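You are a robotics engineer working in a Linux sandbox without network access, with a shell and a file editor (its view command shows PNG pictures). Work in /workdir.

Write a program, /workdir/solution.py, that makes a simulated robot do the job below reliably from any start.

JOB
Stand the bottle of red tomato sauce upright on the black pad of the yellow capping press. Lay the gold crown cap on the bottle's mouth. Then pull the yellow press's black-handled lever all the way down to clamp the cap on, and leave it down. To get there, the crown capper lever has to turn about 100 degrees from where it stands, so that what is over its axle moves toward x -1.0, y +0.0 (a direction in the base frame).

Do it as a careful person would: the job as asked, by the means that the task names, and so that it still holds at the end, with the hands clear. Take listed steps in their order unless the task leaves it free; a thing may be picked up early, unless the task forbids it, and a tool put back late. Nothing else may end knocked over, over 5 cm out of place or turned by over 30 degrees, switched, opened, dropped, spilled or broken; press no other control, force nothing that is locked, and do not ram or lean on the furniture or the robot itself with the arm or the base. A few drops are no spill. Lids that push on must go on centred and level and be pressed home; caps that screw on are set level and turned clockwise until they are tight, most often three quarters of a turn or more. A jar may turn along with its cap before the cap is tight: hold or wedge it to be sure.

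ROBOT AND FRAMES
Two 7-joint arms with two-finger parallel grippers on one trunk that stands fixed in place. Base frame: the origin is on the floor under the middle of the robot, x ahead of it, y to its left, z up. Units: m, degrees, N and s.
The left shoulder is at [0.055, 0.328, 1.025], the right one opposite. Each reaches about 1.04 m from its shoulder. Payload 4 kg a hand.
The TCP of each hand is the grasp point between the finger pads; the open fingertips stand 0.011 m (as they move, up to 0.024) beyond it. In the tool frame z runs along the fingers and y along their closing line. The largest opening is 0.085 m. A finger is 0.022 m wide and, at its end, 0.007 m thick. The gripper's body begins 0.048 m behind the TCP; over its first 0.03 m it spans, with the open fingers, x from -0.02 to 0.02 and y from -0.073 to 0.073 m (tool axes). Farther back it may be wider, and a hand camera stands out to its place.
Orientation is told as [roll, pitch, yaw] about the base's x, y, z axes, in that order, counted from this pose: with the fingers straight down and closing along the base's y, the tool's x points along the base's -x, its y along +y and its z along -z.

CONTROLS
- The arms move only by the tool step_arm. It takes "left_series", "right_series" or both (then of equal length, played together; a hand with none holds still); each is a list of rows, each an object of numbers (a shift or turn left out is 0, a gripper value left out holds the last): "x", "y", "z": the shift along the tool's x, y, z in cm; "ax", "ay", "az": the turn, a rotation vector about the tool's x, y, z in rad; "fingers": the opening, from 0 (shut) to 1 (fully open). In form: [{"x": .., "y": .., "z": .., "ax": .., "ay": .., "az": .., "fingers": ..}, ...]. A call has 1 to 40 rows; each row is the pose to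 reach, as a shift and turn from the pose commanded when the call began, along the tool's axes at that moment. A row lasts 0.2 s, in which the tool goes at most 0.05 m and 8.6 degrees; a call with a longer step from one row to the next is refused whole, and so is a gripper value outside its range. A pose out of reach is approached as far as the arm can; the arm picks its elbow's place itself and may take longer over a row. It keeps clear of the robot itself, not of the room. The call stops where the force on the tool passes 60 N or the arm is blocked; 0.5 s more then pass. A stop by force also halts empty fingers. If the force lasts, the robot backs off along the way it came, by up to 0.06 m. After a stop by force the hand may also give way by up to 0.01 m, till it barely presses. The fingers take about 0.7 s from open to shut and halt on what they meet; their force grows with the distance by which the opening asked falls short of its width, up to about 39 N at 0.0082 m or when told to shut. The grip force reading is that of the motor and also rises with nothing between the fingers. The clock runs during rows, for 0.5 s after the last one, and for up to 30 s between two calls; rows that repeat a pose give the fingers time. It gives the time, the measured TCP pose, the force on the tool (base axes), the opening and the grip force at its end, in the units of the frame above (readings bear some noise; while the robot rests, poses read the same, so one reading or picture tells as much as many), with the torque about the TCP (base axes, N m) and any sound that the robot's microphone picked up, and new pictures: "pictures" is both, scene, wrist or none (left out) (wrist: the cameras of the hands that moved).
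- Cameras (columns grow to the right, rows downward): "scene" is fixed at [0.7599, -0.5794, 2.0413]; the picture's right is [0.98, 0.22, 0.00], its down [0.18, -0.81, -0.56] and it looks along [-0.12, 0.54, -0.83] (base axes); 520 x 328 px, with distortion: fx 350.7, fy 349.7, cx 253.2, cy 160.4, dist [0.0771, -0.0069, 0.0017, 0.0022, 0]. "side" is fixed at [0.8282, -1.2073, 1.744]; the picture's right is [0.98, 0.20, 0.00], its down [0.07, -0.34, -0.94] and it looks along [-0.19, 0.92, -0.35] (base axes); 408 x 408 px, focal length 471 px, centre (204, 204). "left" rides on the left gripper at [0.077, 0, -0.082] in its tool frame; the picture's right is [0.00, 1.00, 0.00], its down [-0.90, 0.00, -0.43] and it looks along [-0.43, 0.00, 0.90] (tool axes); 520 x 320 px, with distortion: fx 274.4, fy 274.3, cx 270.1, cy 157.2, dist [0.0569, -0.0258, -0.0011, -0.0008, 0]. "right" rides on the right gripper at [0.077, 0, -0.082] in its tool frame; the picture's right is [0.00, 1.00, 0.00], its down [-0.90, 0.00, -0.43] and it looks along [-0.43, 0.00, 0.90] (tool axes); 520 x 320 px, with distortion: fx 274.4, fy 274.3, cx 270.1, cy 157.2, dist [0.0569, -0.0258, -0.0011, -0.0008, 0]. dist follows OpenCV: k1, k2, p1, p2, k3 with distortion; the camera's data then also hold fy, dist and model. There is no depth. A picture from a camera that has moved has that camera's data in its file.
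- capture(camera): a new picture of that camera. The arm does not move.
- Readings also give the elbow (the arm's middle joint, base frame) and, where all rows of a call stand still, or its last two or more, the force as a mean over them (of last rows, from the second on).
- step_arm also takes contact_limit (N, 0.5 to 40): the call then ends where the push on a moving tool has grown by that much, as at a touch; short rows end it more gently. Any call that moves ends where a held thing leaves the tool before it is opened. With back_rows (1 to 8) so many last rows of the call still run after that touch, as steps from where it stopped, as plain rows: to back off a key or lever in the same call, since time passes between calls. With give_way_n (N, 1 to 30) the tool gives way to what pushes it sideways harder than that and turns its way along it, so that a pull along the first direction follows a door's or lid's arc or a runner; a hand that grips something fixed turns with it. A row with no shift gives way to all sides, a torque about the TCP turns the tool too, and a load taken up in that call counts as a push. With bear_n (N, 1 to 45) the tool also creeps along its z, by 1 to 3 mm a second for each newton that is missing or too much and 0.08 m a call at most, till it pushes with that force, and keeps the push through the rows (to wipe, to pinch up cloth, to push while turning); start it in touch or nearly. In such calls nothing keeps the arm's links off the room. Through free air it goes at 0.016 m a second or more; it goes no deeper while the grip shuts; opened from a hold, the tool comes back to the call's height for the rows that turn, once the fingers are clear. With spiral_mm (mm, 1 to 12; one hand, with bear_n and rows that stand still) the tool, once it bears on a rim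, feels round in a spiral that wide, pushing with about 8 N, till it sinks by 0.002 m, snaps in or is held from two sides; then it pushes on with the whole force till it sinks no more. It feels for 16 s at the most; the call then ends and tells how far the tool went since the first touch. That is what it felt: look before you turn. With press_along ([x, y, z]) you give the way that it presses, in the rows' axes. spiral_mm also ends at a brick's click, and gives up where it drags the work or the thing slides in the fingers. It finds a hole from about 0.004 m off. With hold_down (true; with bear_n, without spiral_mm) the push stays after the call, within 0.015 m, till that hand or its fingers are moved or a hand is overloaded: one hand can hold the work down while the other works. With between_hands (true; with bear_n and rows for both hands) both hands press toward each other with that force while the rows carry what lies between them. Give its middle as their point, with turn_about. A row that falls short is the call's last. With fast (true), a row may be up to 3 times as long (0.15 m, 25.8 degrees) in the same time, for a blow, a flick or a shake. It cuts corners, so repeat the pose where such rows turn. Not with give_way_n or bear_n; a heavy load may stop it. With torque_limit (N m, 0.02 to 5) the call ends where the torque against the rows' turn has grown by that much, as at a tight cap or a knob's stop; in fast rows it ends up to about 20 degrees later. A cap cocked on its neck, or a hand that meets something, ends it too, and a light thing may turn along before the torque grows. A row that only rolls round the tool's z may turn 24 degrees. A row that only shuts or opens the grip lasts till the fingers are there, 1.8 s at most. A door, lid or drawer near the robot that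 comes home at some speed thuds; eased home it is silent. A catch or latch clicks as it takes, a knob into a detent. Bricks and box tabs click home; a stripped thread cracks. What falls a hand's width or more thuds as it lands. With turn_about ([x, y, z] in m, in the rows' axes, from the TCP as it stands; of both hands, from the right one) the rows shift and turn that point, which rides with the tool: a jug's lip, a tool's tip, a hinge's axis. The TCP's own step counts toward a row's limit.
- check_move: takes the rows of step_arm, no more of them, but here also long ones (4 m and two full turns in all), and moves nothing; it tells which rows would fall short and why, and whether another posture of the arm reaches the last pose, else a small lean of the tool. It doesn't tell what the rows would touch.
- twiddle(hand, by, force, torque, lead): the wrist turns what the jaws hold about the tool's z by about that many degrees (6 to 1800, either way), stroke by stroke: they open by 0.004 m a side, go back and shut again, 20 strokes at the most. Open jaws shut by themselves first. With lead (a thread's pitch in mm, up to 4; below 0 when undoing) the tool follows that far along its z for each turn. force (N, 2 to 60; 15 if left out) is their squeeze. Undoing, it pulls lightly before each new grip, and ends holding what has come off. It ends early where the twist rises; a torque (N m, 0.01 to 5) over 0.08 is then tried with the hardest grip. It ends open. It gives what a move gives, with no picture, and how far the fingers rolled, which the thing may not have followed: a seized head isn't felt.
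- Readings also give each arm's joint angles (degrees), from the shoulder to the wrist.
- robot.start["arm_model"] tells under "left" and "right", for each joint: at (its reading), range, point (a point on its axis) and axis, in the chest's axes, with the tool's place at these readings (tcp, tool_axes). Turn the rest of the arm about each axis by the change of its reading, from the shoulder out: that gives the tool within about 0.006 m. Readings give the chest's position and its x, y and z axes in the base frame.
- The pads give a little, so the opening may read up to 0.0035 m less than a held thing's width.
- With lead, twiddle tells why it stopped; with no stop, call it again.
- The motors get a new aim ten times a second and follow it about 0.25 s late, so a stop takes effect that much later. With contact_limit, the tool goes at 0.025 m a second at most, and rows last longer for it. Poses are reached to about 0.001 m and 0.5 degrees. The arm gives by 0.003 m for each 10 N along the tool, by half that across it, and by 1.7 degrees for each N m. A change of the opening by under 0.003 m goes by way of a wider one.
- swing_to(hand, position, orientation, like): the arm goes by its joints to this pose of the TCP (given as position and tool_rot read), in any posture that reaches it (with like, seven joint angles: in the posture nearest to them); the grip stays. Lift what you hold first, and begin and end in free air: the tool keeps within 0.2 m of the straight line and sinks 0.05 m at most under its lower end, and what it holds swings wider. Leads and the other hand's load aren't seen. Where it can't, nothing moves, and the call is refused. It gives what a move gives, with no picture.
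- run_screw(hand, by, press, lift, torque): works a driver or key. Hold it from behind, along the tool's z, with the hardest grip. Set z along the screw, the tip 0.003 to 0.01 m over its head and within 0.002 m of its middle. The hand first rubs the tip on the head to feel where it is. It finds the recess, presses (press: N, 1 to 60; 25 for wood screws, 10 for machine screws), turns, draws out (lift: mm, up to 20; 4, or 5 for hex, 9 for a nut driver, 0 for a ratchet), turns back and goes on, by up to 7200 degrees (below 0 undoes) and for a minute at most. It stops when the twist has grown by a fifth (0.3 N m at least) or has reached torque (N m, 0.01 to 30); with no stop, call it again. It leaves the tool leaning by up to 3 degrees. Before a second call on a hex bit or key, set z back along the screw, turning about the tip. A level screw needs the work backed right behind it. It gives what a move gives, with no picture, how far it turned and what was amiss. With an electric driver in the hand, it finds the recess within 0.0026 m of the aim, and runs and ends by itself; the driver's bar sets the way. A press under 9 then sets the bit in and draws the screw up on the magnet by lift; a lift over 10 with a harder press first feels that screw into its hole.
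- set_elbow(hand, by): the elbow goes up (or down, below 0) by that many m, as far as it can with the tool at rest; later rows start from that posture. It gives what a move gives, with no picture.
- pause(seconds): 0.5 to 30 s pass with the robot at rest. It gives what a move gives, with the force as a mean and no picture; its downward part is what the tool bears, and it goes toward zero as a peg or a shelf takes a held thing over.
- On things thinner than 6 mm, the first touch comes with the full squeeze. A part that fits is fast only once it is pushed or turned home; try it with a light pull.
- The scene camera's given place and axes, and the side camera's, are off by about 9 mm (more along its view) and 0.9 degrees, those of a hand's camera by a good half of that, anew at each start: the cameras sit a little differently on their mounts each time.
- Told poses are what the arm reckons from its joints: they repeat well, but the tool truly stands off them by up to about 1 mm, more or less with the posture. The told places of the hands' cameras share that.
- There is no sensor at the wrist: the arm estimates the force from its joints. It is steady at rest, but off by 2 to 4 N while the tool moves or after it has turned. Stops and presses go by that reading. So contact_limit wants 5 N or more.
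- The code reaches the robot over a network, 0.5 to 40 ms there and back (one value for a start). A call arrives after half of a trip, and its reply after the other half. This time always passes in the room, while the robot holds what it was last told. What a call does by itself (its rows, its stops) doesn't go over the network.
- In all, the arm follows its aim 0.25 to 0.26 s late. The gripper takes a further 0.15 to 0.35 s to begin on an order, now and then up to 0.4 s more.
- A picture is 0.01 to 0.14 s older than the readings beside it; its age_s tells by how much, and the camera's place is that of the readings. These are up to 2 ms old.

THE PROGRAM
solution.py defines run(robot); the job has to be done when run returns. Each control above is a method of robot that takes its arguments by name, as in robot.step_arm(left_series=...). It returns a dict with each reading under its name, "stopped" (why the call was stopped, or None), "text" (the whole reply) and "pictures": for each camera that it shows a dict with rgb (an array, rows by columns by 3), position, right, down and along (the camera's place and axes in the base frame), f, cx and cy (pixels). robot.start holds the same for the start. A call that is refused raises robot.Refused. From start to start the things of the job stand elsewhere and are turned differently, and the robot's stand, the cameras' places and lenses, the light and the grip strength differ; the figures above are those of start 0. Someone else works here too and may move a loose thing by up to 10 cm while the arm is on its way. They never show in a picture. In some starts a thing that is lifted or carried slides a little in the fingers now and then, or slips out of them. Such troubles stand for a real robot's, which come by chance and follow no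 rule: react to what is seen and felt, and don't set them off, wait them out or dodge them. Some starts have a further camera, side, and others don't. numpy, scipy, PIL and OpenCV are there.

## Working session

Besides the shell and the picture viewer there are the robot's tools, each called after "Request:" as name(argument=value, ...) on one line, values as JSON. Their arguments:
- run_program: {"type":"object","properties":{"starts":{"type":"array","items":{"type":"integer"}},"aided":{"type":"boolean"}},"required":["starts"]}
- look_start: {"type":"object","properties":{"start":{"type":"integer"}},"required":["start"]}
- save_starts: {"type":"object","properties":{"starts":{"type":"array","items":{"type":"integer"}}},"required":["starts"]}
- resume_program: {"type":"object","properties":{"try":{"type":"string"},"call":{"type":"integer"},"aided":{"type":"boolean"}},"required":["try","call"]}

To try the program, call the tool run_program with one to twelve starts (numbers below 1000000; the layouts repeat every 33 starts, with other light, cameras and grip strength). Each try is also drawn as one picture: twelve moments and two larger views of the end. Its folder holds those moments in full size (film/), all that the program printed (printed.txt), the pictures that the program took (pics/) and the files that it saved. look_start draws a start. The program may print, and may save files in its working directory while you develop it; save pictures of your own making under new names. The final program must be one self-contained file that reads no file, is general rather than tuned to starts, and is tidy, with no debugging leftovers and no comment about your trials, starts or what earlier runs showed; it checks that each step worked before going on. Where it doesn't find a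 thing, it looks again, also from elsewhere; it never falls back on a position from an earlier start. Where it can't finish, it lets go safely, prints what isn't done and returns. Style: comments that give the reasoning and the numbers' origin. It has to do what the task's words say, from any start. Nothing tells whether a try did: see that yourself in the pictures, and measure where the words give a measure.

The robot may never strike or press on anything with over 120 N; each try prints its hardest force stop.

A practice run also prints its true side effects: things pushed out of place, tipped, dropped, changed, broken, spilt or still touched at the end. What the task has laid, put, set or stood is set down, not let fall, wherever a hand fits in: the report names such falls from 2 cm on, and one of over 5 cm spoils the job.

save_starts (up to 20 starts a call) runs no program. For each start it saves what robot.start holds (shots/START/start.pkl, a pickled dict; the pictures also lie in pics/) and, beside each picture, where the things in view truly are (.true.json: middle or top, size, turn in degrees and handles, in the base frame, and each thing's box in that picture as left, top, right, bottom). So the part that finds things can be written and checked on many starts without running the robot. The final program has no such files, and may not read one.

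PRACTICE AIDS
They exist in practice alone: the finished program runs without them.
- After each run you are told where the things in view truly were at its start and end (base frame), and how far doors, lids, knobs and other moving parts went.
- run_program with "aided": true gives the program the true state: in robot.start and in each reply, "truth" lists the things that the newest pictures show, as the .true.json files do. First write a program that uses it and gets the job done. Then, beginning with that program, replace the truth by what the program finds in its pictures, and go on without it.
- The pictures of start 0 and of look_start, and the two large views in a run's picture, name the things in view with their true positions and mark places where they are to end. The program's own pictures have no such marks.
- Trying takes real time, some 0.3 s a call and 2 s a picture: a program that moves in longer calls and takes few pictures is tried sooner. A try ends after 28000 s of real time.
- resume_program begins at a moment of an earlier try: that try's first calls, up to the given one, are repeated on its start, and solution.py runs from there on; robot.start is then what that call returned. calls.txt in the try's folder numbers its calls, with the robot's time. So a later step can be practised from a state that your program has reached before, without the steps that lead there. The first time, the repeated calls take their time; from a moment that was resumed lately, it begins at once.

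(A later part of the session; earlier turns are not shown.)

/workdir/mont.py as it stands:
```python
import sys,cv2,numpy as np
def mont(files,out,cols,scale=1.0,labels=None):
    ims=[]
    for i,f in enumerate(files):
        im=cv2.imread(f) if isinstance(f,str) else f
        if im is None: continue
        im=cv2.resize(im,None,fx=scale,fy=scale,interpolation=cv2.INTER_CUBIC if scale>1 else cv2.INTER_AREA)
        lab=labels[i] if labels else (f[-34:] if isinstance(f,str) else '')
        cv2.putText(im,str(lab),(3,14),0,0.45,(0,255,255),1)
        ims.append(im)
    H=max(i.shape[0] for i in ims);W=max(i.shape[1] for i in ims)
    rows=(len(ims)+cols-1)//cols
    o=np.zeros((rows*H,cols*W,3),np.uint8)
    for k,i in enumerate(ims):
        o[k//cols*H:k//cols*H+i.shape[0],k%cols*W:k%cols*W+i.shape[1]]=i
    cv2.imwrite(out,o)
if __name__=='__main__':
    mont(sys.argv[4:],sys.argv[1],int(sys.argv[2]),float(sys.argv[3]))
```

```bash
cd /workdir; cat > summ.py <<'E'
import json,glob,os,pickle,numpy as np
seen={}
for s in sorted(int(x) for x in os.listdir('shots')):
    T={}
    for f in glob.glob(f'shots/{s}/pics/*.true.json'):
        for x in json.load(open(f))['things']: T.setdefault(x['name'],x)
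    d=pickle.load(open(f'shots/{s}/start.pkl','rb'))
    b=T['sauce bottle'];p=T['capper bottle stand'];c=T['crown cap'];l=T['crown capper lever']
    a=np.radians(p['yaw']+90); R=np.array([[np.cos(a),-np.sin(a)],[np.sin(a),np.cos(a)]])
    P=np.array(p['top'][:2]); loc=lambda q:np.round(R.T@(np.array(q[:2])-P),3)
    print(s,'yaw',p['yaw']+90,'pad',p['top'][:2],'robot',loc([0,0]),'bot',loc(b['centre']),'cap',loc(c['centre']),c['centre'][2],c['tilt'],'L',np.round(d['left_position'][:2],2),np.round(d['right_position'][:2],2),'side' in d['pictures'])
    for n,x in T.items():
        if n in ('sauce bottle','crown cap','first sauce bottle mouth'): continue
        q=x.get('centre',x.get('top'))
        key=(n,tuple(np.round(loc(q),2)))
        if key not in seen: seen[key]=(loc(q),q[2],x)
for k,v in sorted(seen.items()): print(k[0],v[0],v[1],{a:b for a,b in v[2].items() if a not in('name','box','centre')})
E
python3 summ.py
```

```text
0 yaw 0.0 pad [0.786, -0.09] robot [-0.786  0.09 ] bot [-0.013 -0.192] cap [-0.093  0.322] 0.863 0 L [0.37 0.34] [ 0.37 -0.34] True
1 yaw -45.0 pad [0.81, -0.089] robot [-0.636 -0.51 ] bot [-0.119 -0.156] cap [-0.163  0.274] 0.863 0 L [0.37 0.33] [ 0.37 -0.34] True
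2 yaw 0.0 pad [0.586, 0.56] robot [-0.586 -0.56 ] bot [ 0.1   -0.354] cap [-0.141  0.123] 0.863 0 L [0.37 0.34] [ 0.37 -0.34] True
3 yaw 0.0 pad [0.736, -0.04] robot [-0.736  0.04 ] bot [ 0.162 -0.164] cap [0.151 0.187] 0.863 0 L [0.37 0.34] [ 0.37 -0.34] True
4 yaw 0.0 pad [0.586, 0.56] robot [-0.586 -0.56 ] bot [-0.052 -0.105] cap [-0.122  0.06 ] 0.863 0 L [0.16 0.66] [ 0.37 -0.34] True
5 yaw 0.0 pad [0.786, 0.11] robot [-0.786 -0.11 ] bot [-0.025 -0.367] cap [0.107 0.111] 0.863 0 L [0.37 0.34] [ 0.37 -0.34] True
6 yaw 270.0 pad [0.56, -0.686] robot [-0.686 -0.56 ] bot [-0.121 -0.264] cap [-0.13  -0.062] 0.863 0 L [0.37 0.34] [ 0.16 -0.66] True
7 yaw -45.0 pad [0.846, -0.054] robot [-0.636 -0.56 ] bot [ 0.006 -0.366] cap [-0.082  0.102] 0.863 0 L [0.37 0.34] [ 0.37 -0.34] True
8 yaw 0.0 pad [0.586, 0.61] robot [-0.586 -0.61 ] bot [ 0.069 -0.343] cap [-0.149 -0.016] 0.863 0 L [0.37 0.34] [ 0.37 -0.34] True
9 yaw -45.0 pad [0.846, -0.054] robot [-0.636 -0.56 ] bot [ 0.148 -0.23 ] cap [-0.08   0.172] 0.863 0 L [0.37 0.34] [ 0.37 -0.34] True
10 yaw 0.0 pad [0.736, 0.16] robot [-0.736 -0.16 ] bot [ 0.162 -0.397] cap [-0.094  0.072] 0.863 0 L [0.37 0.34] [ 0.37 -0.34] True
11 yaw 0.0 pad [0.686, 0.56] robot [-0.686 -0.56 ] bot [ 0.096 -0.384] cap [-0.14   0.061] 0.863 0 L [0.37 0.34] [ 0.37 -0.34] True
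12 yaw -45.0 pad [0.846, -0.054] robot [-0.636 -0.56 ] bot [ 0.132 -0.113] cap [-0.059  0.101] 0.863 0 L [0.37 0.34] [ 0.37 -0.34] True
13 yaw -45.0 pad [0.846, -0.054] robot [-0.636 -0.56 ] bot [-0.129 -0.12 ] cap [-0.112  0.279] 0.863 0 L [0.37 0.34] [ 0.37 -0.34] True
14 yaw -45.0 pad [0.846, -0.054] robot [-0.636 -0.56 ] bot [ 0.059 -0.206] cap [-0.148  0.316] 0.863 0 L [0.37 0.34] [ 0.37 -0.34] True
15 yaw -45.0 pad [0.846, -0.054] robot [-0.636 -0.56 ] bot [ 0.011 -0.124] cap [-0.095  0.017] 0.863 0 L [0.37 0.34] [ 0.37 -0.34] True
16 yaw 270.0 pad [0.61, -0.636] robot [-0.636 -0.61 ] bot [ 0.082 -0.181] cap [-0.125 -0.057] 0.863 0 L [0.37 0.34] [ 0.16 -0.66] True
17 yaw 0.0 pad [0.686, 0.56] robot [-0.686 -0.56 ] bot [ 0.023 -0.409] cap [-0.133  0.072] 0.863 0 L [0.37 0.34] [ 0.37 -0.34] True
18 yaw 0.0 pad [0.736, -0.04] robot [-0.736  0.04 ] bot [-0.086 -0.182] cap [-0.035  0.173] 0.863 0 L [0.37 0.34] [ 0.37 -0.34] True
19 yaw -45.0 pad [0.81, -0.089] robot [-0.636 -0.51 ] bot [ 0.042 -0.334] cap [-0.098 -0.042] 0.863 0 L [0.37 0.34] [ 0.37 -0.34] True
20 yaw 0.0 pad [0.686, 0.56] robot [-0.686 -0.56 ] bot [-0.025 -0.247] cap [-0.027  0.14 ] 0.863 0 L [0.37 0.34] [ 0.37 -0.34] True
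21 yaw -45.0 pad [0.81, -0.089] robot [-0.636 -0.51 ] bot [ 0.043 -0.111] cap [-0.124  0.251] 0.863 0 L [0.37 0.34] [ 0.37 -0.34] True
22 yaw 0.0 pad [0.736, 0.16] robot [-0.736 -0.16 ] bot [-0.104 -0.353] cap [0.198 0.232] 0.863 0 L [0.37 0.34] [ 0.37 -0.34] True
23 yaw 0.0 pad [0.686, 0.31] robot [-0.686 -0.31 ] bot [ 0.271 -0.25 ] cap [-0.068  0.354] 0.863 0 L [0.37 0.34] [ 0.37 -0.33] True
24 yaw 0.0 pad [0.736, -0.04] robot [-0.736  0.04 ] bot [-0.153 -0.306] cap [-0.105  0.289] 0.863 0 L [0.37 0.34] [ 0.37 -0.34] True
25 yaw -45.0 pad [0.846, -0.054] robot [-0.636 -0.56 ] bot [ 0.175 -0.359] cap [-0.002  0.098] 0.863 0 L [0.37 0.34] [ 0.37 -0.34] True
26 yaw -45.0 pad [0.81, -0.089] robot [-0.636 -0.51 ] bot [ 0.18  -0.134] cap [-0.142  0.234] 0.863 0 L [0.37 0.34] [ 0.37 -0.34] True
27 yaw 270.0 pad [0.61, -0.636] robot [-0.636 -0.61 ] bot [ 0.031 -0.344] cap [-0.08  0.15] 0.863 0 L [0.37 0.34] [ 0.16 -0.66] True
28 yaw -45.0 pad [0.81, -0.089] robot [-0.636 -0.51 ] bot [ 0.074 -0.255] cap [-0.031  0.147] 0.863 0 L [0.37 0.34] [ 0.37 -0.33] True
29 yaw 0.0 pad [0.786, 0.11] robot [-0.786 -0.11 ] bot [-0.115 -0.307] cap [0.073 0.106] 0.863 0 L [0.37 0.34] [ 0.37 -0.34] True
30 yaw -45.0 pad [0.846, -0.054] robot [-0.636 -0.56 ] bot [ 0.243 -0.181] cap [0.021 0.116] 0.863 0 L [0.37 0.34] [ 0.37 -0.34] True
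31 yaw -45.0 pad [0.81, -0.089] robot [-0.636 -0.51 ] bot [-0.144 -0.227] cap [-0.035  0.091] 0.863 0 L [0.37 0.34] [ 0.37 -0.34] True
32 yaw 0.0 pad [0.736, 0.16] robot [-0.736 -0.16 ] bot [ 0.223 -0.258] cap [-0.125  0.064] 0.863 0 L [0.37 0.34] [ 0.37 -0.34] True
33 yaw 0.0 pad [0.786, -0.09] robot [-0.786  0.09 ] bot [-0.013 -0.192] cap [-0.093  0.322] 0.863 0 L [0.37 0.34] [ 0.37 -0.34] True
34 yaw -45.0 pad [0.81, -0.089] robot [-0.636 -0.51 ] bot [-0.119 -0.156] cap [-0.163  0.274] 0.863 0 L [0.37 0.34] [ 0.37 -0.34] True
35 yaw 0.0 pad [0.586, 0.56] robot [-0.586 -0.56 ] bot [ 0.1   -0.354] cap [-0.141  0.123] 0.863 0 L [0.37 0.34] [ 0.37 -0.34] True
36 yaw 0.0 pad [0.736, -0.04] robot [-0.736  0.04 ] bot [ 0.162 -0.164] cap [0.151 0.187] 0.863 0 L [0.37 0.34] [ 0.37 -0.34] True
37 yaw 0.0 pad [0.586, 0.56] robot [-0.586 -0.56 ] bot [-0.052 -0.105] cap [-0.122  0.06 ] 0.863 0 L [0.16 0.66] [ 0.37 -0.34] True
38 yaw 0.0 pad [0.786, 0.11] robot [-0.786 -0.11 ] bot [-0.025 -0.367] cap [0.107 0.111] 0.863 0 L [0.37 0.34] [ 0.37 -0.34] True
39 yaw 270.0 pad [0.56, -0.686] robot [-0.686 -0.56 ] bot [-0.121 -0.264] cap [-0.13  -0.062] 0.863 0 L [0.37 0.34] [ 0.16 -0.66] True
balance beam [ 0.202 -0.65 ] 0.934 {'moves': 'turns', 'axis': [0.71, -0.71, 0.0], 'pivot': [0.492, -0.69, 0.932], 'now': 0.0, 'shut_open': [0.0, 8.0]}
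bottling bench cap drawer [-0.025 -0.16 ] 0.752 {'handles': [[0.422, 0.4, 0.767]], 'moves': 'slides', 'axis': [-1.0, 0.0, 0.0], 'now': 0.0, 'shut_open': [0.0, 0.234]}
bottling bench label drawer [-0.024 -0.6  ] 0.752 {'handles': [[0.27, -0.397, 0.767]], 'moves': 'slides', 'axis': [-0.71, 0.71, 0.0], 'now': 0.0, 'shut_open': [0.0, 0.234]}
brass weight [-0.1  -0.71] 0.868 {'size': [0.011, 0.011, 0.017], 'yaw': -90.0, 'tilt': 0, 'foot_top_z': [0.86, 0.877]}
brass weight [-0.05 -0.53] 0.883 {'size': [0.031, 0.031, 0.046], 'yaw': -135.0, 'tilt': 0, 'foot_top_z': [0.86, 0.906]}
brass weight [-0.049 -0.46 ] 0.891 {'size': [0.041, 0.041, 0.062], 'yaw': -135.0, 'tilt': 0, 'foot_top_z': [0.86, 0.922]}
capper bottle stand [0. 0.] 0.87 {'top': [0.786, -0.09, 0.87], 'size': [0.07, 0.07], 'yaw': -90.0}
crown capper lever [ 0.054 -0.044] 1.407 {'handles': [[0.854, -0.134, 1.477]], 'moves': 'turns', 'axis': [0.0, -1.0, 0.0], 'pivot': [0.808, -0.134, 1.252], 'now': 0.0, 'shut_open': [0.0, 105.0]}
crown capper ram [0. 0.] 1.243 {'moves': 'slides', 'axis': [0.0, 0.0, -1.0], 'now': 0.0, 'shut_open': [0.0, 0.088]}
left balance pan [ 0.201 -0.525] 0.966 {'moves': 'slides', 'axis': [0.0, 0.0, -1.0], 'now': 0.0, 'shut_open': [0.0, 0.02]}
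preserve jar [-0.465  0.856] 1.17 {'size': [0.084, 0.084, 0.14], 'yaw': 2.0, 'tilt': 0, 'foot_top_z': [1.1, 1.24]}
right balance pan [ 0.199 -0.775] 0.966 {'moves': 'slides', 'axis': [0.0, 0.0, -1.0], 'now': 0.0, 'shut_open': [0.0, 0.02]}
soap block [-0.06 -0.82] 0.879 {'size': [0.085, 0.055, 0.038], 'yaw': -55.0, 'tilt': 0, 'foot_top_z': [0.86, 0.898]}
wine tap [-0.007 -1.16 ] 1.118 {'handles': [[0.579, -0.6, 1.121]], 'moves': 'turns', 'axis': [0.0, 0.0, 1.0], 'pivot': [0.579, -0.6, 1.075], 'now': 0.0, 'shut_open': [0.0, 90.0]}
```

```bash
cd /workdir; python3 mont.py v/m1.png 3 1 $(for i in 12 13 14 15 16 17 18 19 20 21 22 23; do echo shots/$i/pics/000_scene.png; done); python3 mont.py v/m2.png 3 1 $(for i in 24 25 26 27 28 29 30 31 32 33 34 35; do echo shots/$i/pics/000_scene.png; done); python3 mont.py v/m3.png 4 1 $(for i in 1 2 3 4 5 6 7 8 ; do echo shots/$i/pics/000_side.png; done)
```

```text
(no output)
```

View /workdir/v/m1.png

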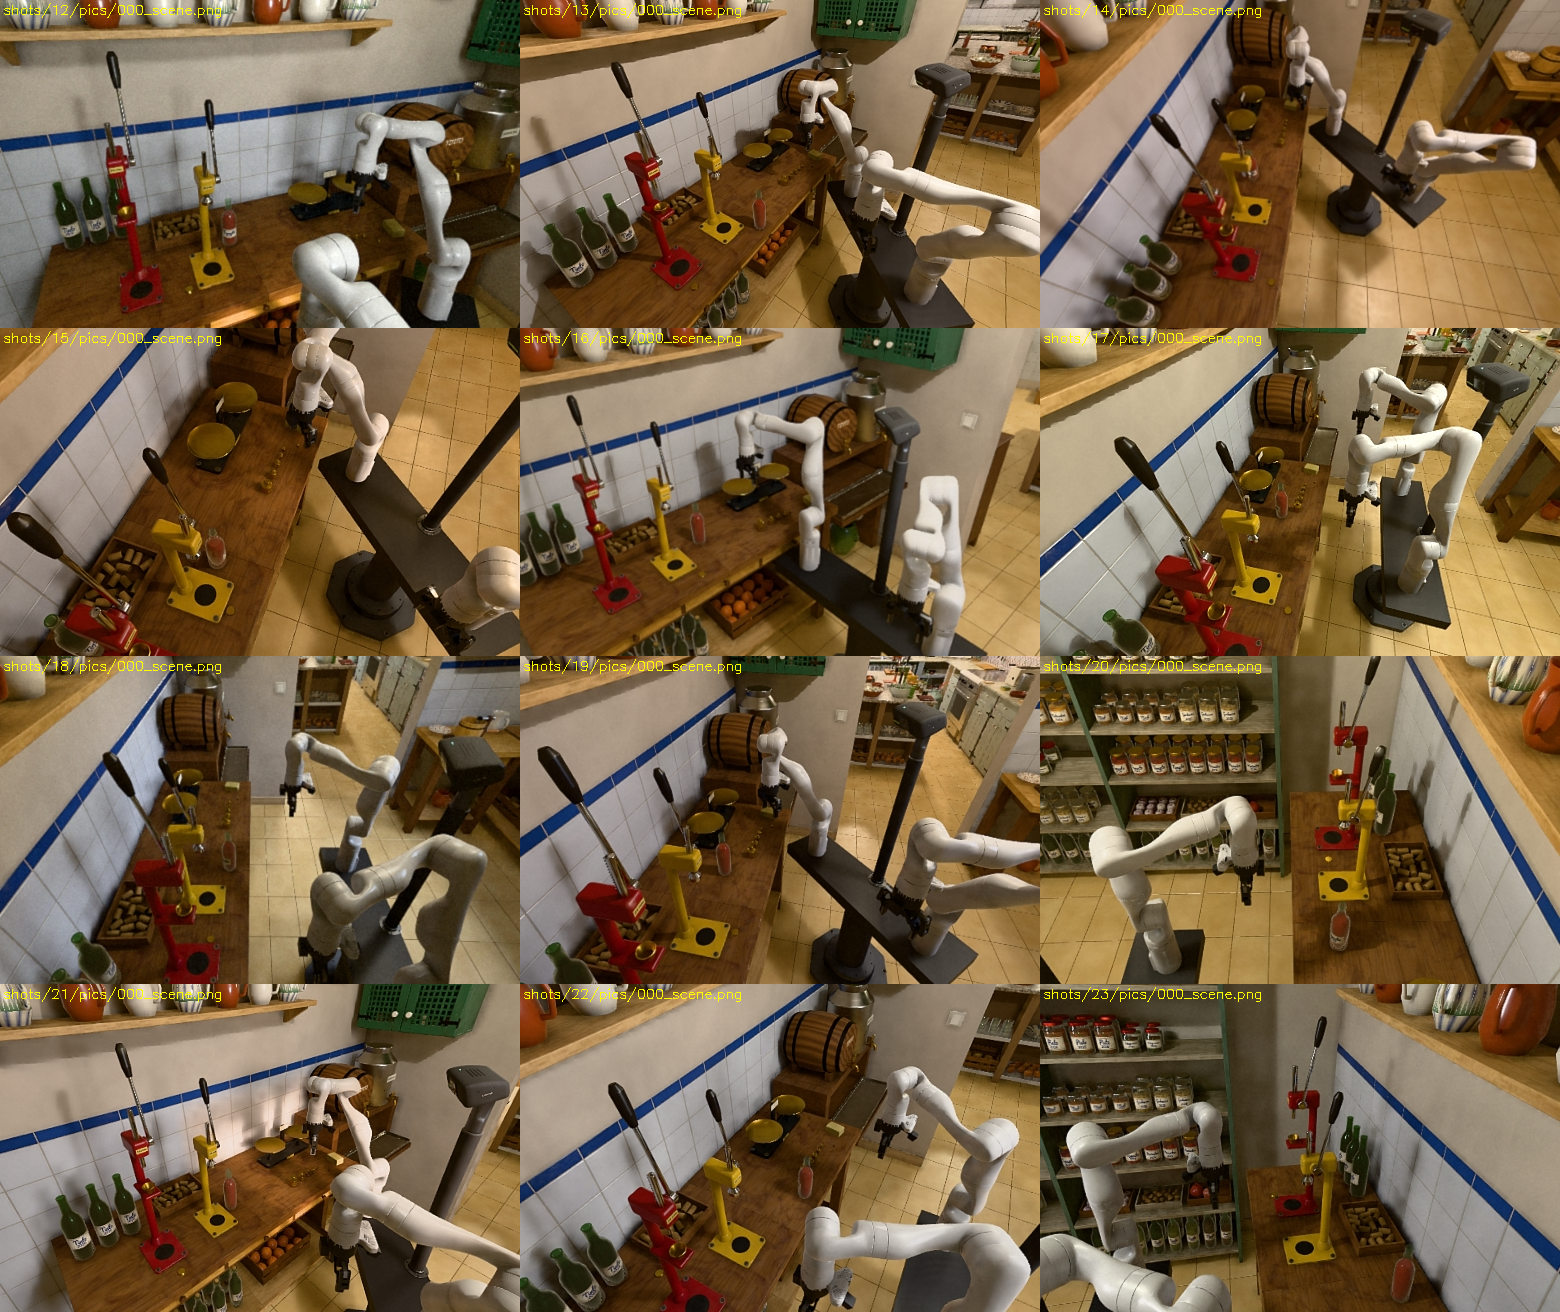

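View /workdir/v/m3.png

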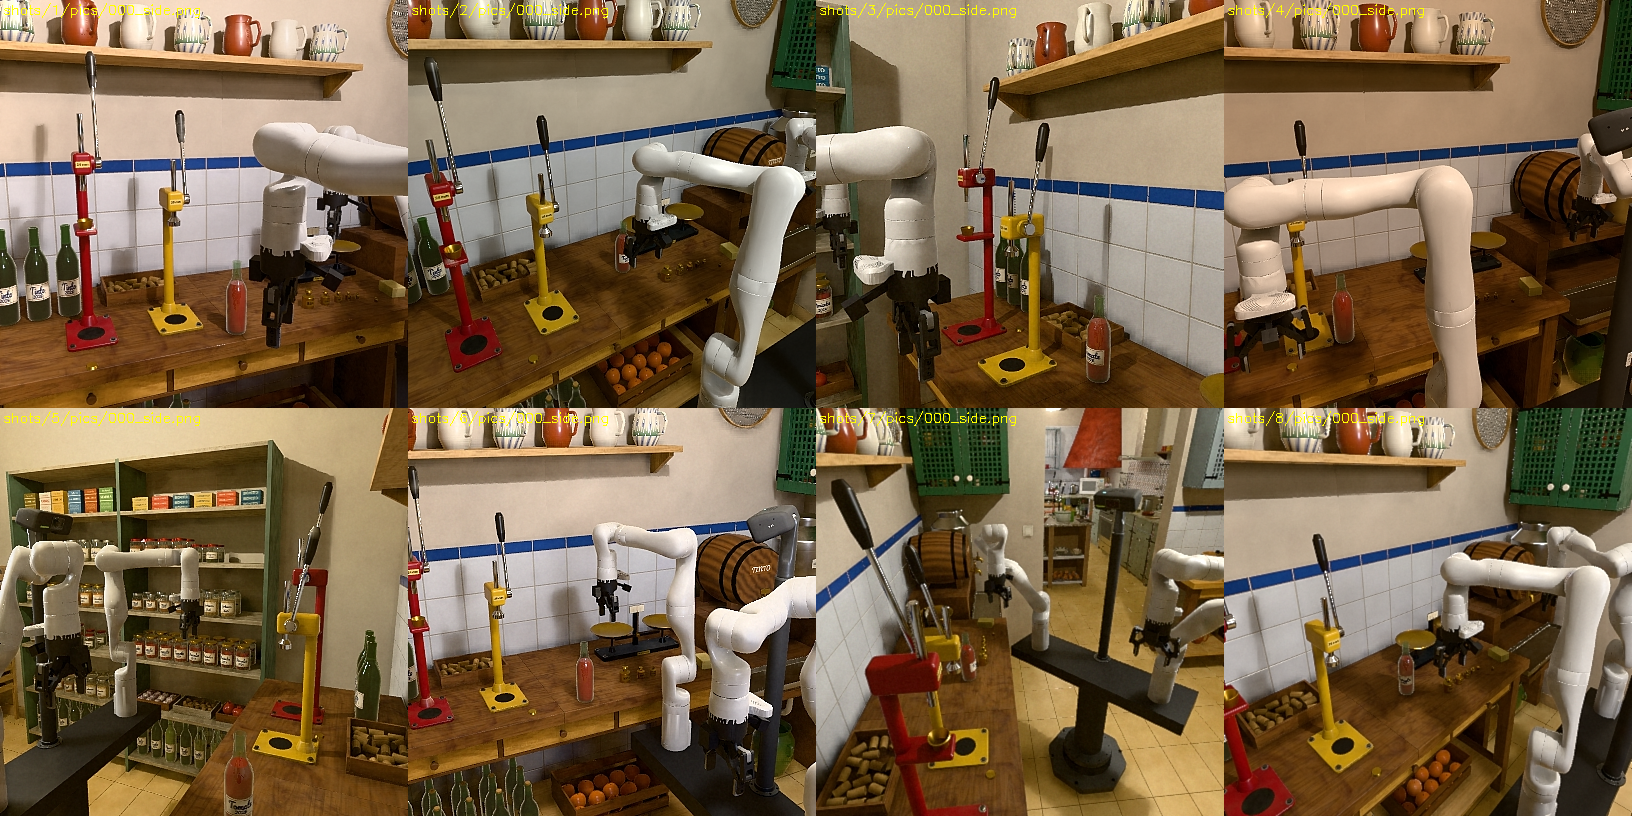

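```bash
mkdir -p /workdir/dev; cd /workdir/dev; cat > base.py <<'E'
import numpy as np, cv2, pickle, json, time
from scipy.spatial.transform import Rotation as Rot
R0=np.diag([-1.,1.,-1.])
def rpy_to_R(rpy): return Rot.from_euler('xyz',rpy,degrees=True).as_matrix()@R0
def R_to_rpy(R):
    import warnings
    with warnings.catch_warnings():
        warnings.simplefilter('ignore')
        return Rot.from_matrix(R@R0).as_euler('xyz',degrees=True)
def rotv(v): return Rot.from_rotvec(v).as_matrix()
def Rz(a): return rotv([0,0,np.radians(a)])
def tool_R(az,tilt,up=False):
    """fingers lean from straight down toward azimuth az by tilt; camera below (up False) or above"""
    R=Rz(az)@rotv([0,-np.radians(tilt),0])@R0
    return R@Rz(180) if up else R
CAM_P=np.array([0.077,0,-0.082]); CAM_A=np.array([-0.43,0,0.90]);CAM_A/=np.linalg.norm(CAM_A)
def look_pose(eye,target,up=False):
    d=np.array(target,float)-eye; az=np.degrees(np.arctan2(d[1],d[0])); t=np.degrees(np.arctan2(np.hypot(d[0],d[1]),-d[2]))
    R=tool_R(az,t+25.5 if up else t-25.5,up)
    return np.array(eye)-R@CAM_P,R
class Kin:
    def __init__(s,m,chest,axes):
        A=np.array(axes).T; c=np.array(chest)
        s.q0=np.radians(m['at']); s.lim=np.radians(m['range'])
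        s.pt=np.array(m['point'])@A.T+c; ax=np.array(m['axis'])@A.T; s.ax=ax/np.linalg.norm(ax,axis=1)[:,None]
        s.tcp=A@np.array(m['tcp'])+c; s.R=Rot.from_matrix(A@np.array(m['tool_axes']).T).as_matrix()
    def fk(s,q):
        R=np.eye(3);t=np.zeros(3);P=[];Ax=[]
        for i in range(7):
            P.append(R@s.pt[i]+t);Ax.append(R@s.ax[i])
            Ri=rotv(s.ax[i]*(q[i]-s.q0[i])); t=R@(s.pt[i]-Ri@s.pt[i])+t; R=R@Ri
        return R@s.tcp+t,R@s.R,np.array(P),np.array(Ax)
class Hand:
    def __init__(s,robot,name):
        s.robot=robot;s.n=name;s.last=robot.start;s.sync()
        st=robot.start
        if 'arm_model' in st: s.kin=Kin(st['arm_model'][name],st['chest position'],st['chest axes'])
    def sync(s):
        s.p=np.array(s.last[s.n+'_position']);s.R=rpy_to_R(s.last[s.n+'_tool_rot'])
    def q(s): return np.array(s.last[s.n+'_joint angles'])
    def move(s,p=None,R=None,fingers=None,step=0.04,ang=7.5,hold=0,**kw):
        p=s.p if p is None else np.array(p,float); R=s.R if R is None else R
        d=p-s.p; rv=Rot.from_matrix(s.R.T@R).as_rotvec()
        n=max(1,int(np.ceil(max(np.linalg.norm(d)/step,np.degrees(np.linalg.norm(rv))/ang))))
        W=[(s.p+d*k/n,s.R@rotv(rv*k/n)) for k in range(1,n+1)]+[(p,R)]*hold
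        return s.path(W,fingers,**kw)
    def path(s,W,fingers=None,**kw):
        for i in range(0,len(W),40):
            rows=[]
            for (pp,RR) in W[i:i+40]:
                a=s.R.T@(pp-s.p)*100; r=Rot.from_matrix(s.R.T@RR).as_rotvec()
                row=dict(x=float(a[0]),y=float(a[1]),z=float(a[2]),ax=float(r[0]),ay=float(r[1]),az=float(r[2]))
                if fingers is not None: row['fingers']=float(fingers)
                rows.append(row)
            s.last=s.robot.step_arm(**{s.n+'_series':rows},**kw)
            s.p,s.R=pp,RR
            err=np.linalg.norm(s.p-s.last[s.n+'_position']); ae=np.degrees(Rot.from_matrix(s.R.T@rpy_to_R(s.last[s.n+'_tool_rot'])).magnitude())
            if s.last['stopped'] or err>0.01:
                print('STOP',s.n,s.last['stopped'],err,ae,s.last['text'][:600]); s.sync(); break
        return s.last
    def swing(s,p,R,like=None):
        kw={} if like is None else dict(like=[float(x) for x in like])
        s.last=s.robot.swing_to(hand=s.n,position=[float(x) for x in p],orientation=[float(x) for x in R_to_rpy(R)],**kw)
        s.sync(); return s.last
E
cat > ex1.py <<'E'
def run(robot):
    T={t['name']:t for t in robot.start['truth']}
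    pad=np.array(T['capper bottle stand']['top'])
    L=Hand(robot,'left');Rr=Hand(robot,'right')
    log=[]
    def snap(h,tag):
        r=robot.capture(camera=h.n); log.append((tag,r)); print(tag,h.n,r.get(h.n+'_position'),r.get(h.n+'_tool_rot'),r.get(h.n+'_joint angles'))
    first=True
    for eye,tg in [((-0.40,-0.15,0.35),(0,0,0.15)),((-0.33,-0.12,0.25),(0,0,0.1)),((-0.28,0.0,0.25),(0,0,0.0)),((-0.25,0.0,0.3),(0,0,0.3)),((-0.25,-0.15,0.35),(0,0,0.35)),((-0.15,-0.25,0.35),(0,0,0.35)),((-0.0,-0.27,0.35),(0,0,0.35)),((0.0,-0.3,0.55),(0.03,0,0.55)),((-0.25,-0.15,0.55),(0.03,0,0.55))]:
        p,R=look_pose(pad+eye,pad+tg)
        r=Rr.move(p,R)
        if first: print(r['text']); print(list(r)); first=False
        pf,Rf,_,_=Rr.kin.fk(np.radians(Rr.q())); print('fk',pf-r['right_position'],np.degrees(Rot.from_matrix(Rf.T@R).as_rotvec()),p-r['right_position'])
        snap(Rr,str(eye))
    print(robot.check_move(right_series=[dict(z=50.),dict(z=80.)])['text'])
    pickle.dump(log,open('log.pkl','wb'))
E
cat base.py ex1.py > ../solution.py
```

```text
(no output)
```

Request:
run_program(starts=[0], aided=true)

```text
start 0: the program ran to its end; ended at 15 s after 19 calls; force stops 0; side effects: none; picture: runs/003_start0/film.png
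truly, at the start (base frame, m): sauce bottle middle [0.773, -0.282, 0.97], turned -47.0 degrees; capper bottle stand top [0.786, -0.09, 0.87], turned -90.0 degrees; crown cap middle [0.693, 0.232, 0.863], turned 123.0 degrees; first sauce bottle mouth top [0.773, -0.282, 1.08], turned -47.0 degrees; crown capper lever middle [0.84, -0.134, 1.407], turned to 0.0 degrees (shut 0.0, open 105.0); preserve jar middle [0.321, 0.766, 1.17], turned 2.0 degrees
truly, at the end (base frame, m): sauce bottle middle [0.773, -0.282, 0.97], turned -47.0 degrees; capper bottle stand top [0.786, -0.09, 0.87], turned -90.0 degrees; crown cap middle [0.693, 0.232, 0.863], turned 123.0 degrees; first sauce bottle mouth top [0.773, -0.282, 1.08], turned -47.0 degrees; crown capper lever middle [0.84, -0.134, 1.407], turned to 0.0 degrees (shut 0.0, open 105.0); crown capper ram middle [0.786, -0.09, 1.243], slid to 0.0 (shut 0.0, open 0.088); bottle corker lever middle [0.845, 0.126, 1.551], turned to 0.0 degrees (shut 0.0, open 105.0); bottle corker ram middle [0.786, 0.17, 1.398], slid to 0.0 (shut 0.0, open 0.1); preserve jar middle [0.321, 0.766, 1.17], turned 2.0 degrees
truly, parts that move: crown capper lever turns from 0 (shut) to 105 (open) degrees: 0 at the start, 0 to 0 on the way, 0 at the end; crown capper ram slides from 0 (shut) to 88 (open) mm: 0 at the start, 0 to 0 on the way, 0 at the end; bottling bench cap drawer slides from 0 (shut) to 234 (open) mm: 0 at the start, 0 to 0 on the way, 0 at the end; bottle corker ram slides from 0 (shut) to 100 (open) mm: 0 at the start, 0 to 0 on the way, 0 at the end; bottle corker lever turns from 0 (shut) to 105 (open) degrees: 0 at the start, 0 to 0 on the way, 0 at the end
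None
fk [ 2.79753065e-04 -9.56608516e-05  3.60857495e-04] [ 0.03934686 -0.06724444  0.23385718] [ 5.61347771e-04  2.00000000e-04 -2.84304334e-06]
(-0.25, 0.0, 0.3) right None None None
fk [ 0.00033623 -0.00073817  0.000347  ] [ 0.15645311 -0.08598107  0.17925719] [ 5.90097623e-04 -1.16594143e-03 -2.84304334e-06]
(-0.25, -0.15, 0.35) right None None None
fk [ 5.05990389e-05 -8.19141901e-05 -1.65375148e-04] [ 0.05863456 -0.10424032 -0.20304707] [0.00043406 0.0003901  0.00059716]
(-0.15, -0.25, 0.35) right None None None
STOP right None 0.07551671649439896 24.411707452266658 time_s: 11.3
left_position: [0.3732, 0.3354, 1.1292]
left_tool_rot: [0.0, 0.0, 0.0]
left_contact_force: [0.9, -0.2, 1.1]
left_moment: [0.08, 0.1, -0.09]
left_grip_width: 0.0851
left_finger_force: 0.0
left_joint angles: [-106.6, -14.7, -83.3, 89.9, -14.6, 91.8, -157.0]
left_elbow: [0.082, 0.219, 1.4299]
right_position: [0.7106, -0.2487, 1.2535]
right_tool_rot: [0.1, -64.2, 65.5]
right_contact_force: [-0.6, -1.1, 1.7]
right_moment: [0.01, -0.14, -0.19]
right_grip_width: 0.0851
right_finger_force: 0.0
right_joint angles: [-175.3, -50.6, -99.1, 47.8, -124.6, 117.5, -99.8]
right_elbow: [0.387, -0.2
fk [ 3.77286602e-04 -8.60831730e-05  1.03555411e-04] [-22.00103279  -0.20877817 -10.58674883] [ 0.0754     -0.00413865  0.00069716]
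(-0.0, -0.27, 0.35) right None None None
STOP right None 0.22004173175913436 18.689672015498846 time_s: 12.1
left_position: [0.3731, 0.3353, 1.1292]
left_tool_rot: [0.0, 0.0, 0.0]
left_contact_force: [1.0, 0.0, 0.8]
left_moment: [0.02, 0.05, -0.13]
left_grip_width: 0.0851
left_finger_force: 0.0
left_joint angles: [-106.6, -14.7, -83.4, 89.8, -14.6, 91.9, -157.0]
left_elbow: [0.082, 0.219, 1.4299]
right_position: [0.7108, -0.2475, 1.2548]
right_tool_rot: [0.0, -64.4, 65.6]
right_contact_force: [-0.3, -1.7, 2.3]
right_moment: [-0.1, 0.0, -0.08]
right_grip_width: 0.0851
right_finger_force: 0.0
right_joint angles: [-175.2, -50.5, -99.1, 47.9, -124.5, 117.4, -99.9]
right_elbow: [0.386, -0.29,
fk [ 0.00017026 -0.00098335 -0.00047004] [-16.96429269  -0.18030333  -8.21148   ] [ 0.08586295 -0.03587047  0.19939716]
(0.0, -0.3, 0.55) right None None None
fk [ 0.00076013  0.00010271 -0.00048665] [ 0.33557504  0.40440161 -0.03874239] [-0.00013942  0.00080388  0.00099716]
(-0.25, -0.15, 0.55) right None None None
right hand would fall short: row 1, 2 (row 1: joint 4 at its end (1 is at the shoulder); short by 0.169 m and 0.0 degrees; no clear posture reaches the last pose from here)
```

```bash
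cd /workdir; ls runs/003_start0 runs/003_start0/pics; head -c 2500 runs/003_start0/printed.txt; cat runs/003_start0/calls.txt | cut -c1-200 | head -8; python3 mont.py v/m1.png 3 1.2 runs/003_start0/pics/*right.png
```

```text
runs/003_start0:
calls.txt
film
film.png
log.pkl
pics
printed.txt
solution.py

runs/003_start0/pics:
000_left.json
000_left.png
000_right.json
000_right.png
000_scene.json
000_scene.png
000_side.json
000_side.png
002_right.json
002_right.png
004_right.json
004_right.png
006_right.json
006_right.png
009_right.json
009_right.png
011_right.json
011_right.png
013_right.json
013_right.png
015_right.json
015_right.png
018_right.json
018_right.png
020_right.json
020_right.png
time_s: 1.8
left_position: [0.3731, 0.3353, 1.1292]
left_tool_rot: [0.0, 0.0, 0.0]
left_contact_force: [0.3, 0.4, 0.4]
left_moment: [0.16, 0.0, -0.19]
left_grip_width: 0.0851
left_finger_force: 0.1
left_joint angles: [-106.6, -14.7, -83.4, 89.8, -14.6, 91.9, -157.1]
left_elbow: [0.0821, 0.2189, 1.4301]
right_position: [0.4901, -0.2004, 1.2053]
right_tool_rot: [-0.1, -39.3, 20.6]
right_contact_force: [-0.1, 1.0, 1.0]
right_moment: [0.01, 0.05, -0.25]
right_grip_width: 0.0851
right_finger_force: 0.1
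right_joint angles: [-77.2, -23.8, -55.9, 96.3, -46.6, 68.1, -134.6]
right_elbow: [0.0129, -0.1619, 1.408]
right joints allow a turn about the tool's z of: [50.0, -340.0]
chest position: [0.0, -0.0, 1.0247]
chest axes: [[1.0, 0.0, 0.0001], [0.0, 1.0, 0.0], [-0.0001, 0.0, 1.0]]
['stopped', 'text', 'time_s', 'left_position', 'left_tool_rot', 'left_contact_force', 'left_moment', 'left_grip_width', 'left_finger_force', 'left_joint angles', 'left_elbow', 'right_position', 'right_tool_rot', 'right_contact_force', 'right_moment', 'right_grip_width', 'right_finger_force', 'right_joint angles', 'right_elbow', "right joints allow a turn about the tool's z of", 'chest position', 'chest axes', 'truth', 'pictures']
fk [ 0.00024486  0.00049483 -0.00033321] [-0.06712826 -0.16714402  0.06905606] [ 0.00034901 -0.00043162  0.00023477]
(-0.4, -0.15, 0.35) right None None None
fk [ 0.00088724 -0.00045156  0.00052446] [-0.12469413 -0.18780329  0.06109485] [0.0004384  0.00086851 0.00025103]
(-0.33, -0.12, 0.25) right None None None
fk [-0.00019374 -0.00013821 -0.00044164] [-0.46346252 -0.01088118 -0.27240085] [ 0.00021153 -0.0001      0.0003378 ]
(-0.28, 0.0, 0.25) right None None None
fk [ 2.79753065e-04 -9.56608516e-05  3.60857495e-04] [ 0.03934686 -0.06724444  0.23385718] [ 5.61347771e-04  2.00000000e-04 -2.84304334e-06]
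(-0.25, 0.0, 0.3) right None None None
fk [ 0.00033623 -0.00073817  0.000347  ] [ 0.15645311 -0.08598107  0.17925719] [ 5.90097623e-04 -1.16594143e-03 -2.84304334e-06]
(-0.25, -0.15, 0.35) right None None None
fk [ 5.05990389e-05 -8.19141901e-05 -1.65375148e-04] [ 0.05863456 -0.10424032 -0.20304707] [0.00043406 0.0003901  0.00059716]
(-0.15, -0.25, 0.35) right None None None
STOP right None 0.07551671649439896 24.411707452266658 time_s: 11.3
left_position: [0.3732, 0.3354, 1.1292]
left_tool_rot: [0.0, 0.0, 0.0]
left_contact_force: [0.9, -0.2, 1.1]
left_moment: [0.08, 0.1, -0.09]
left_grip_width: 0.0851
left_finger_force: 0.0
left_joint angles: [-106.6, -14.7, -83.31 1.8 s step_arm
2 1.8 s capture
3 3.1 s step_arm
4 3.2 s capture
5 4.5 s step_arm
6 4.6 s capture
7 6.5 s step_arm
8 6.5 s capture
```

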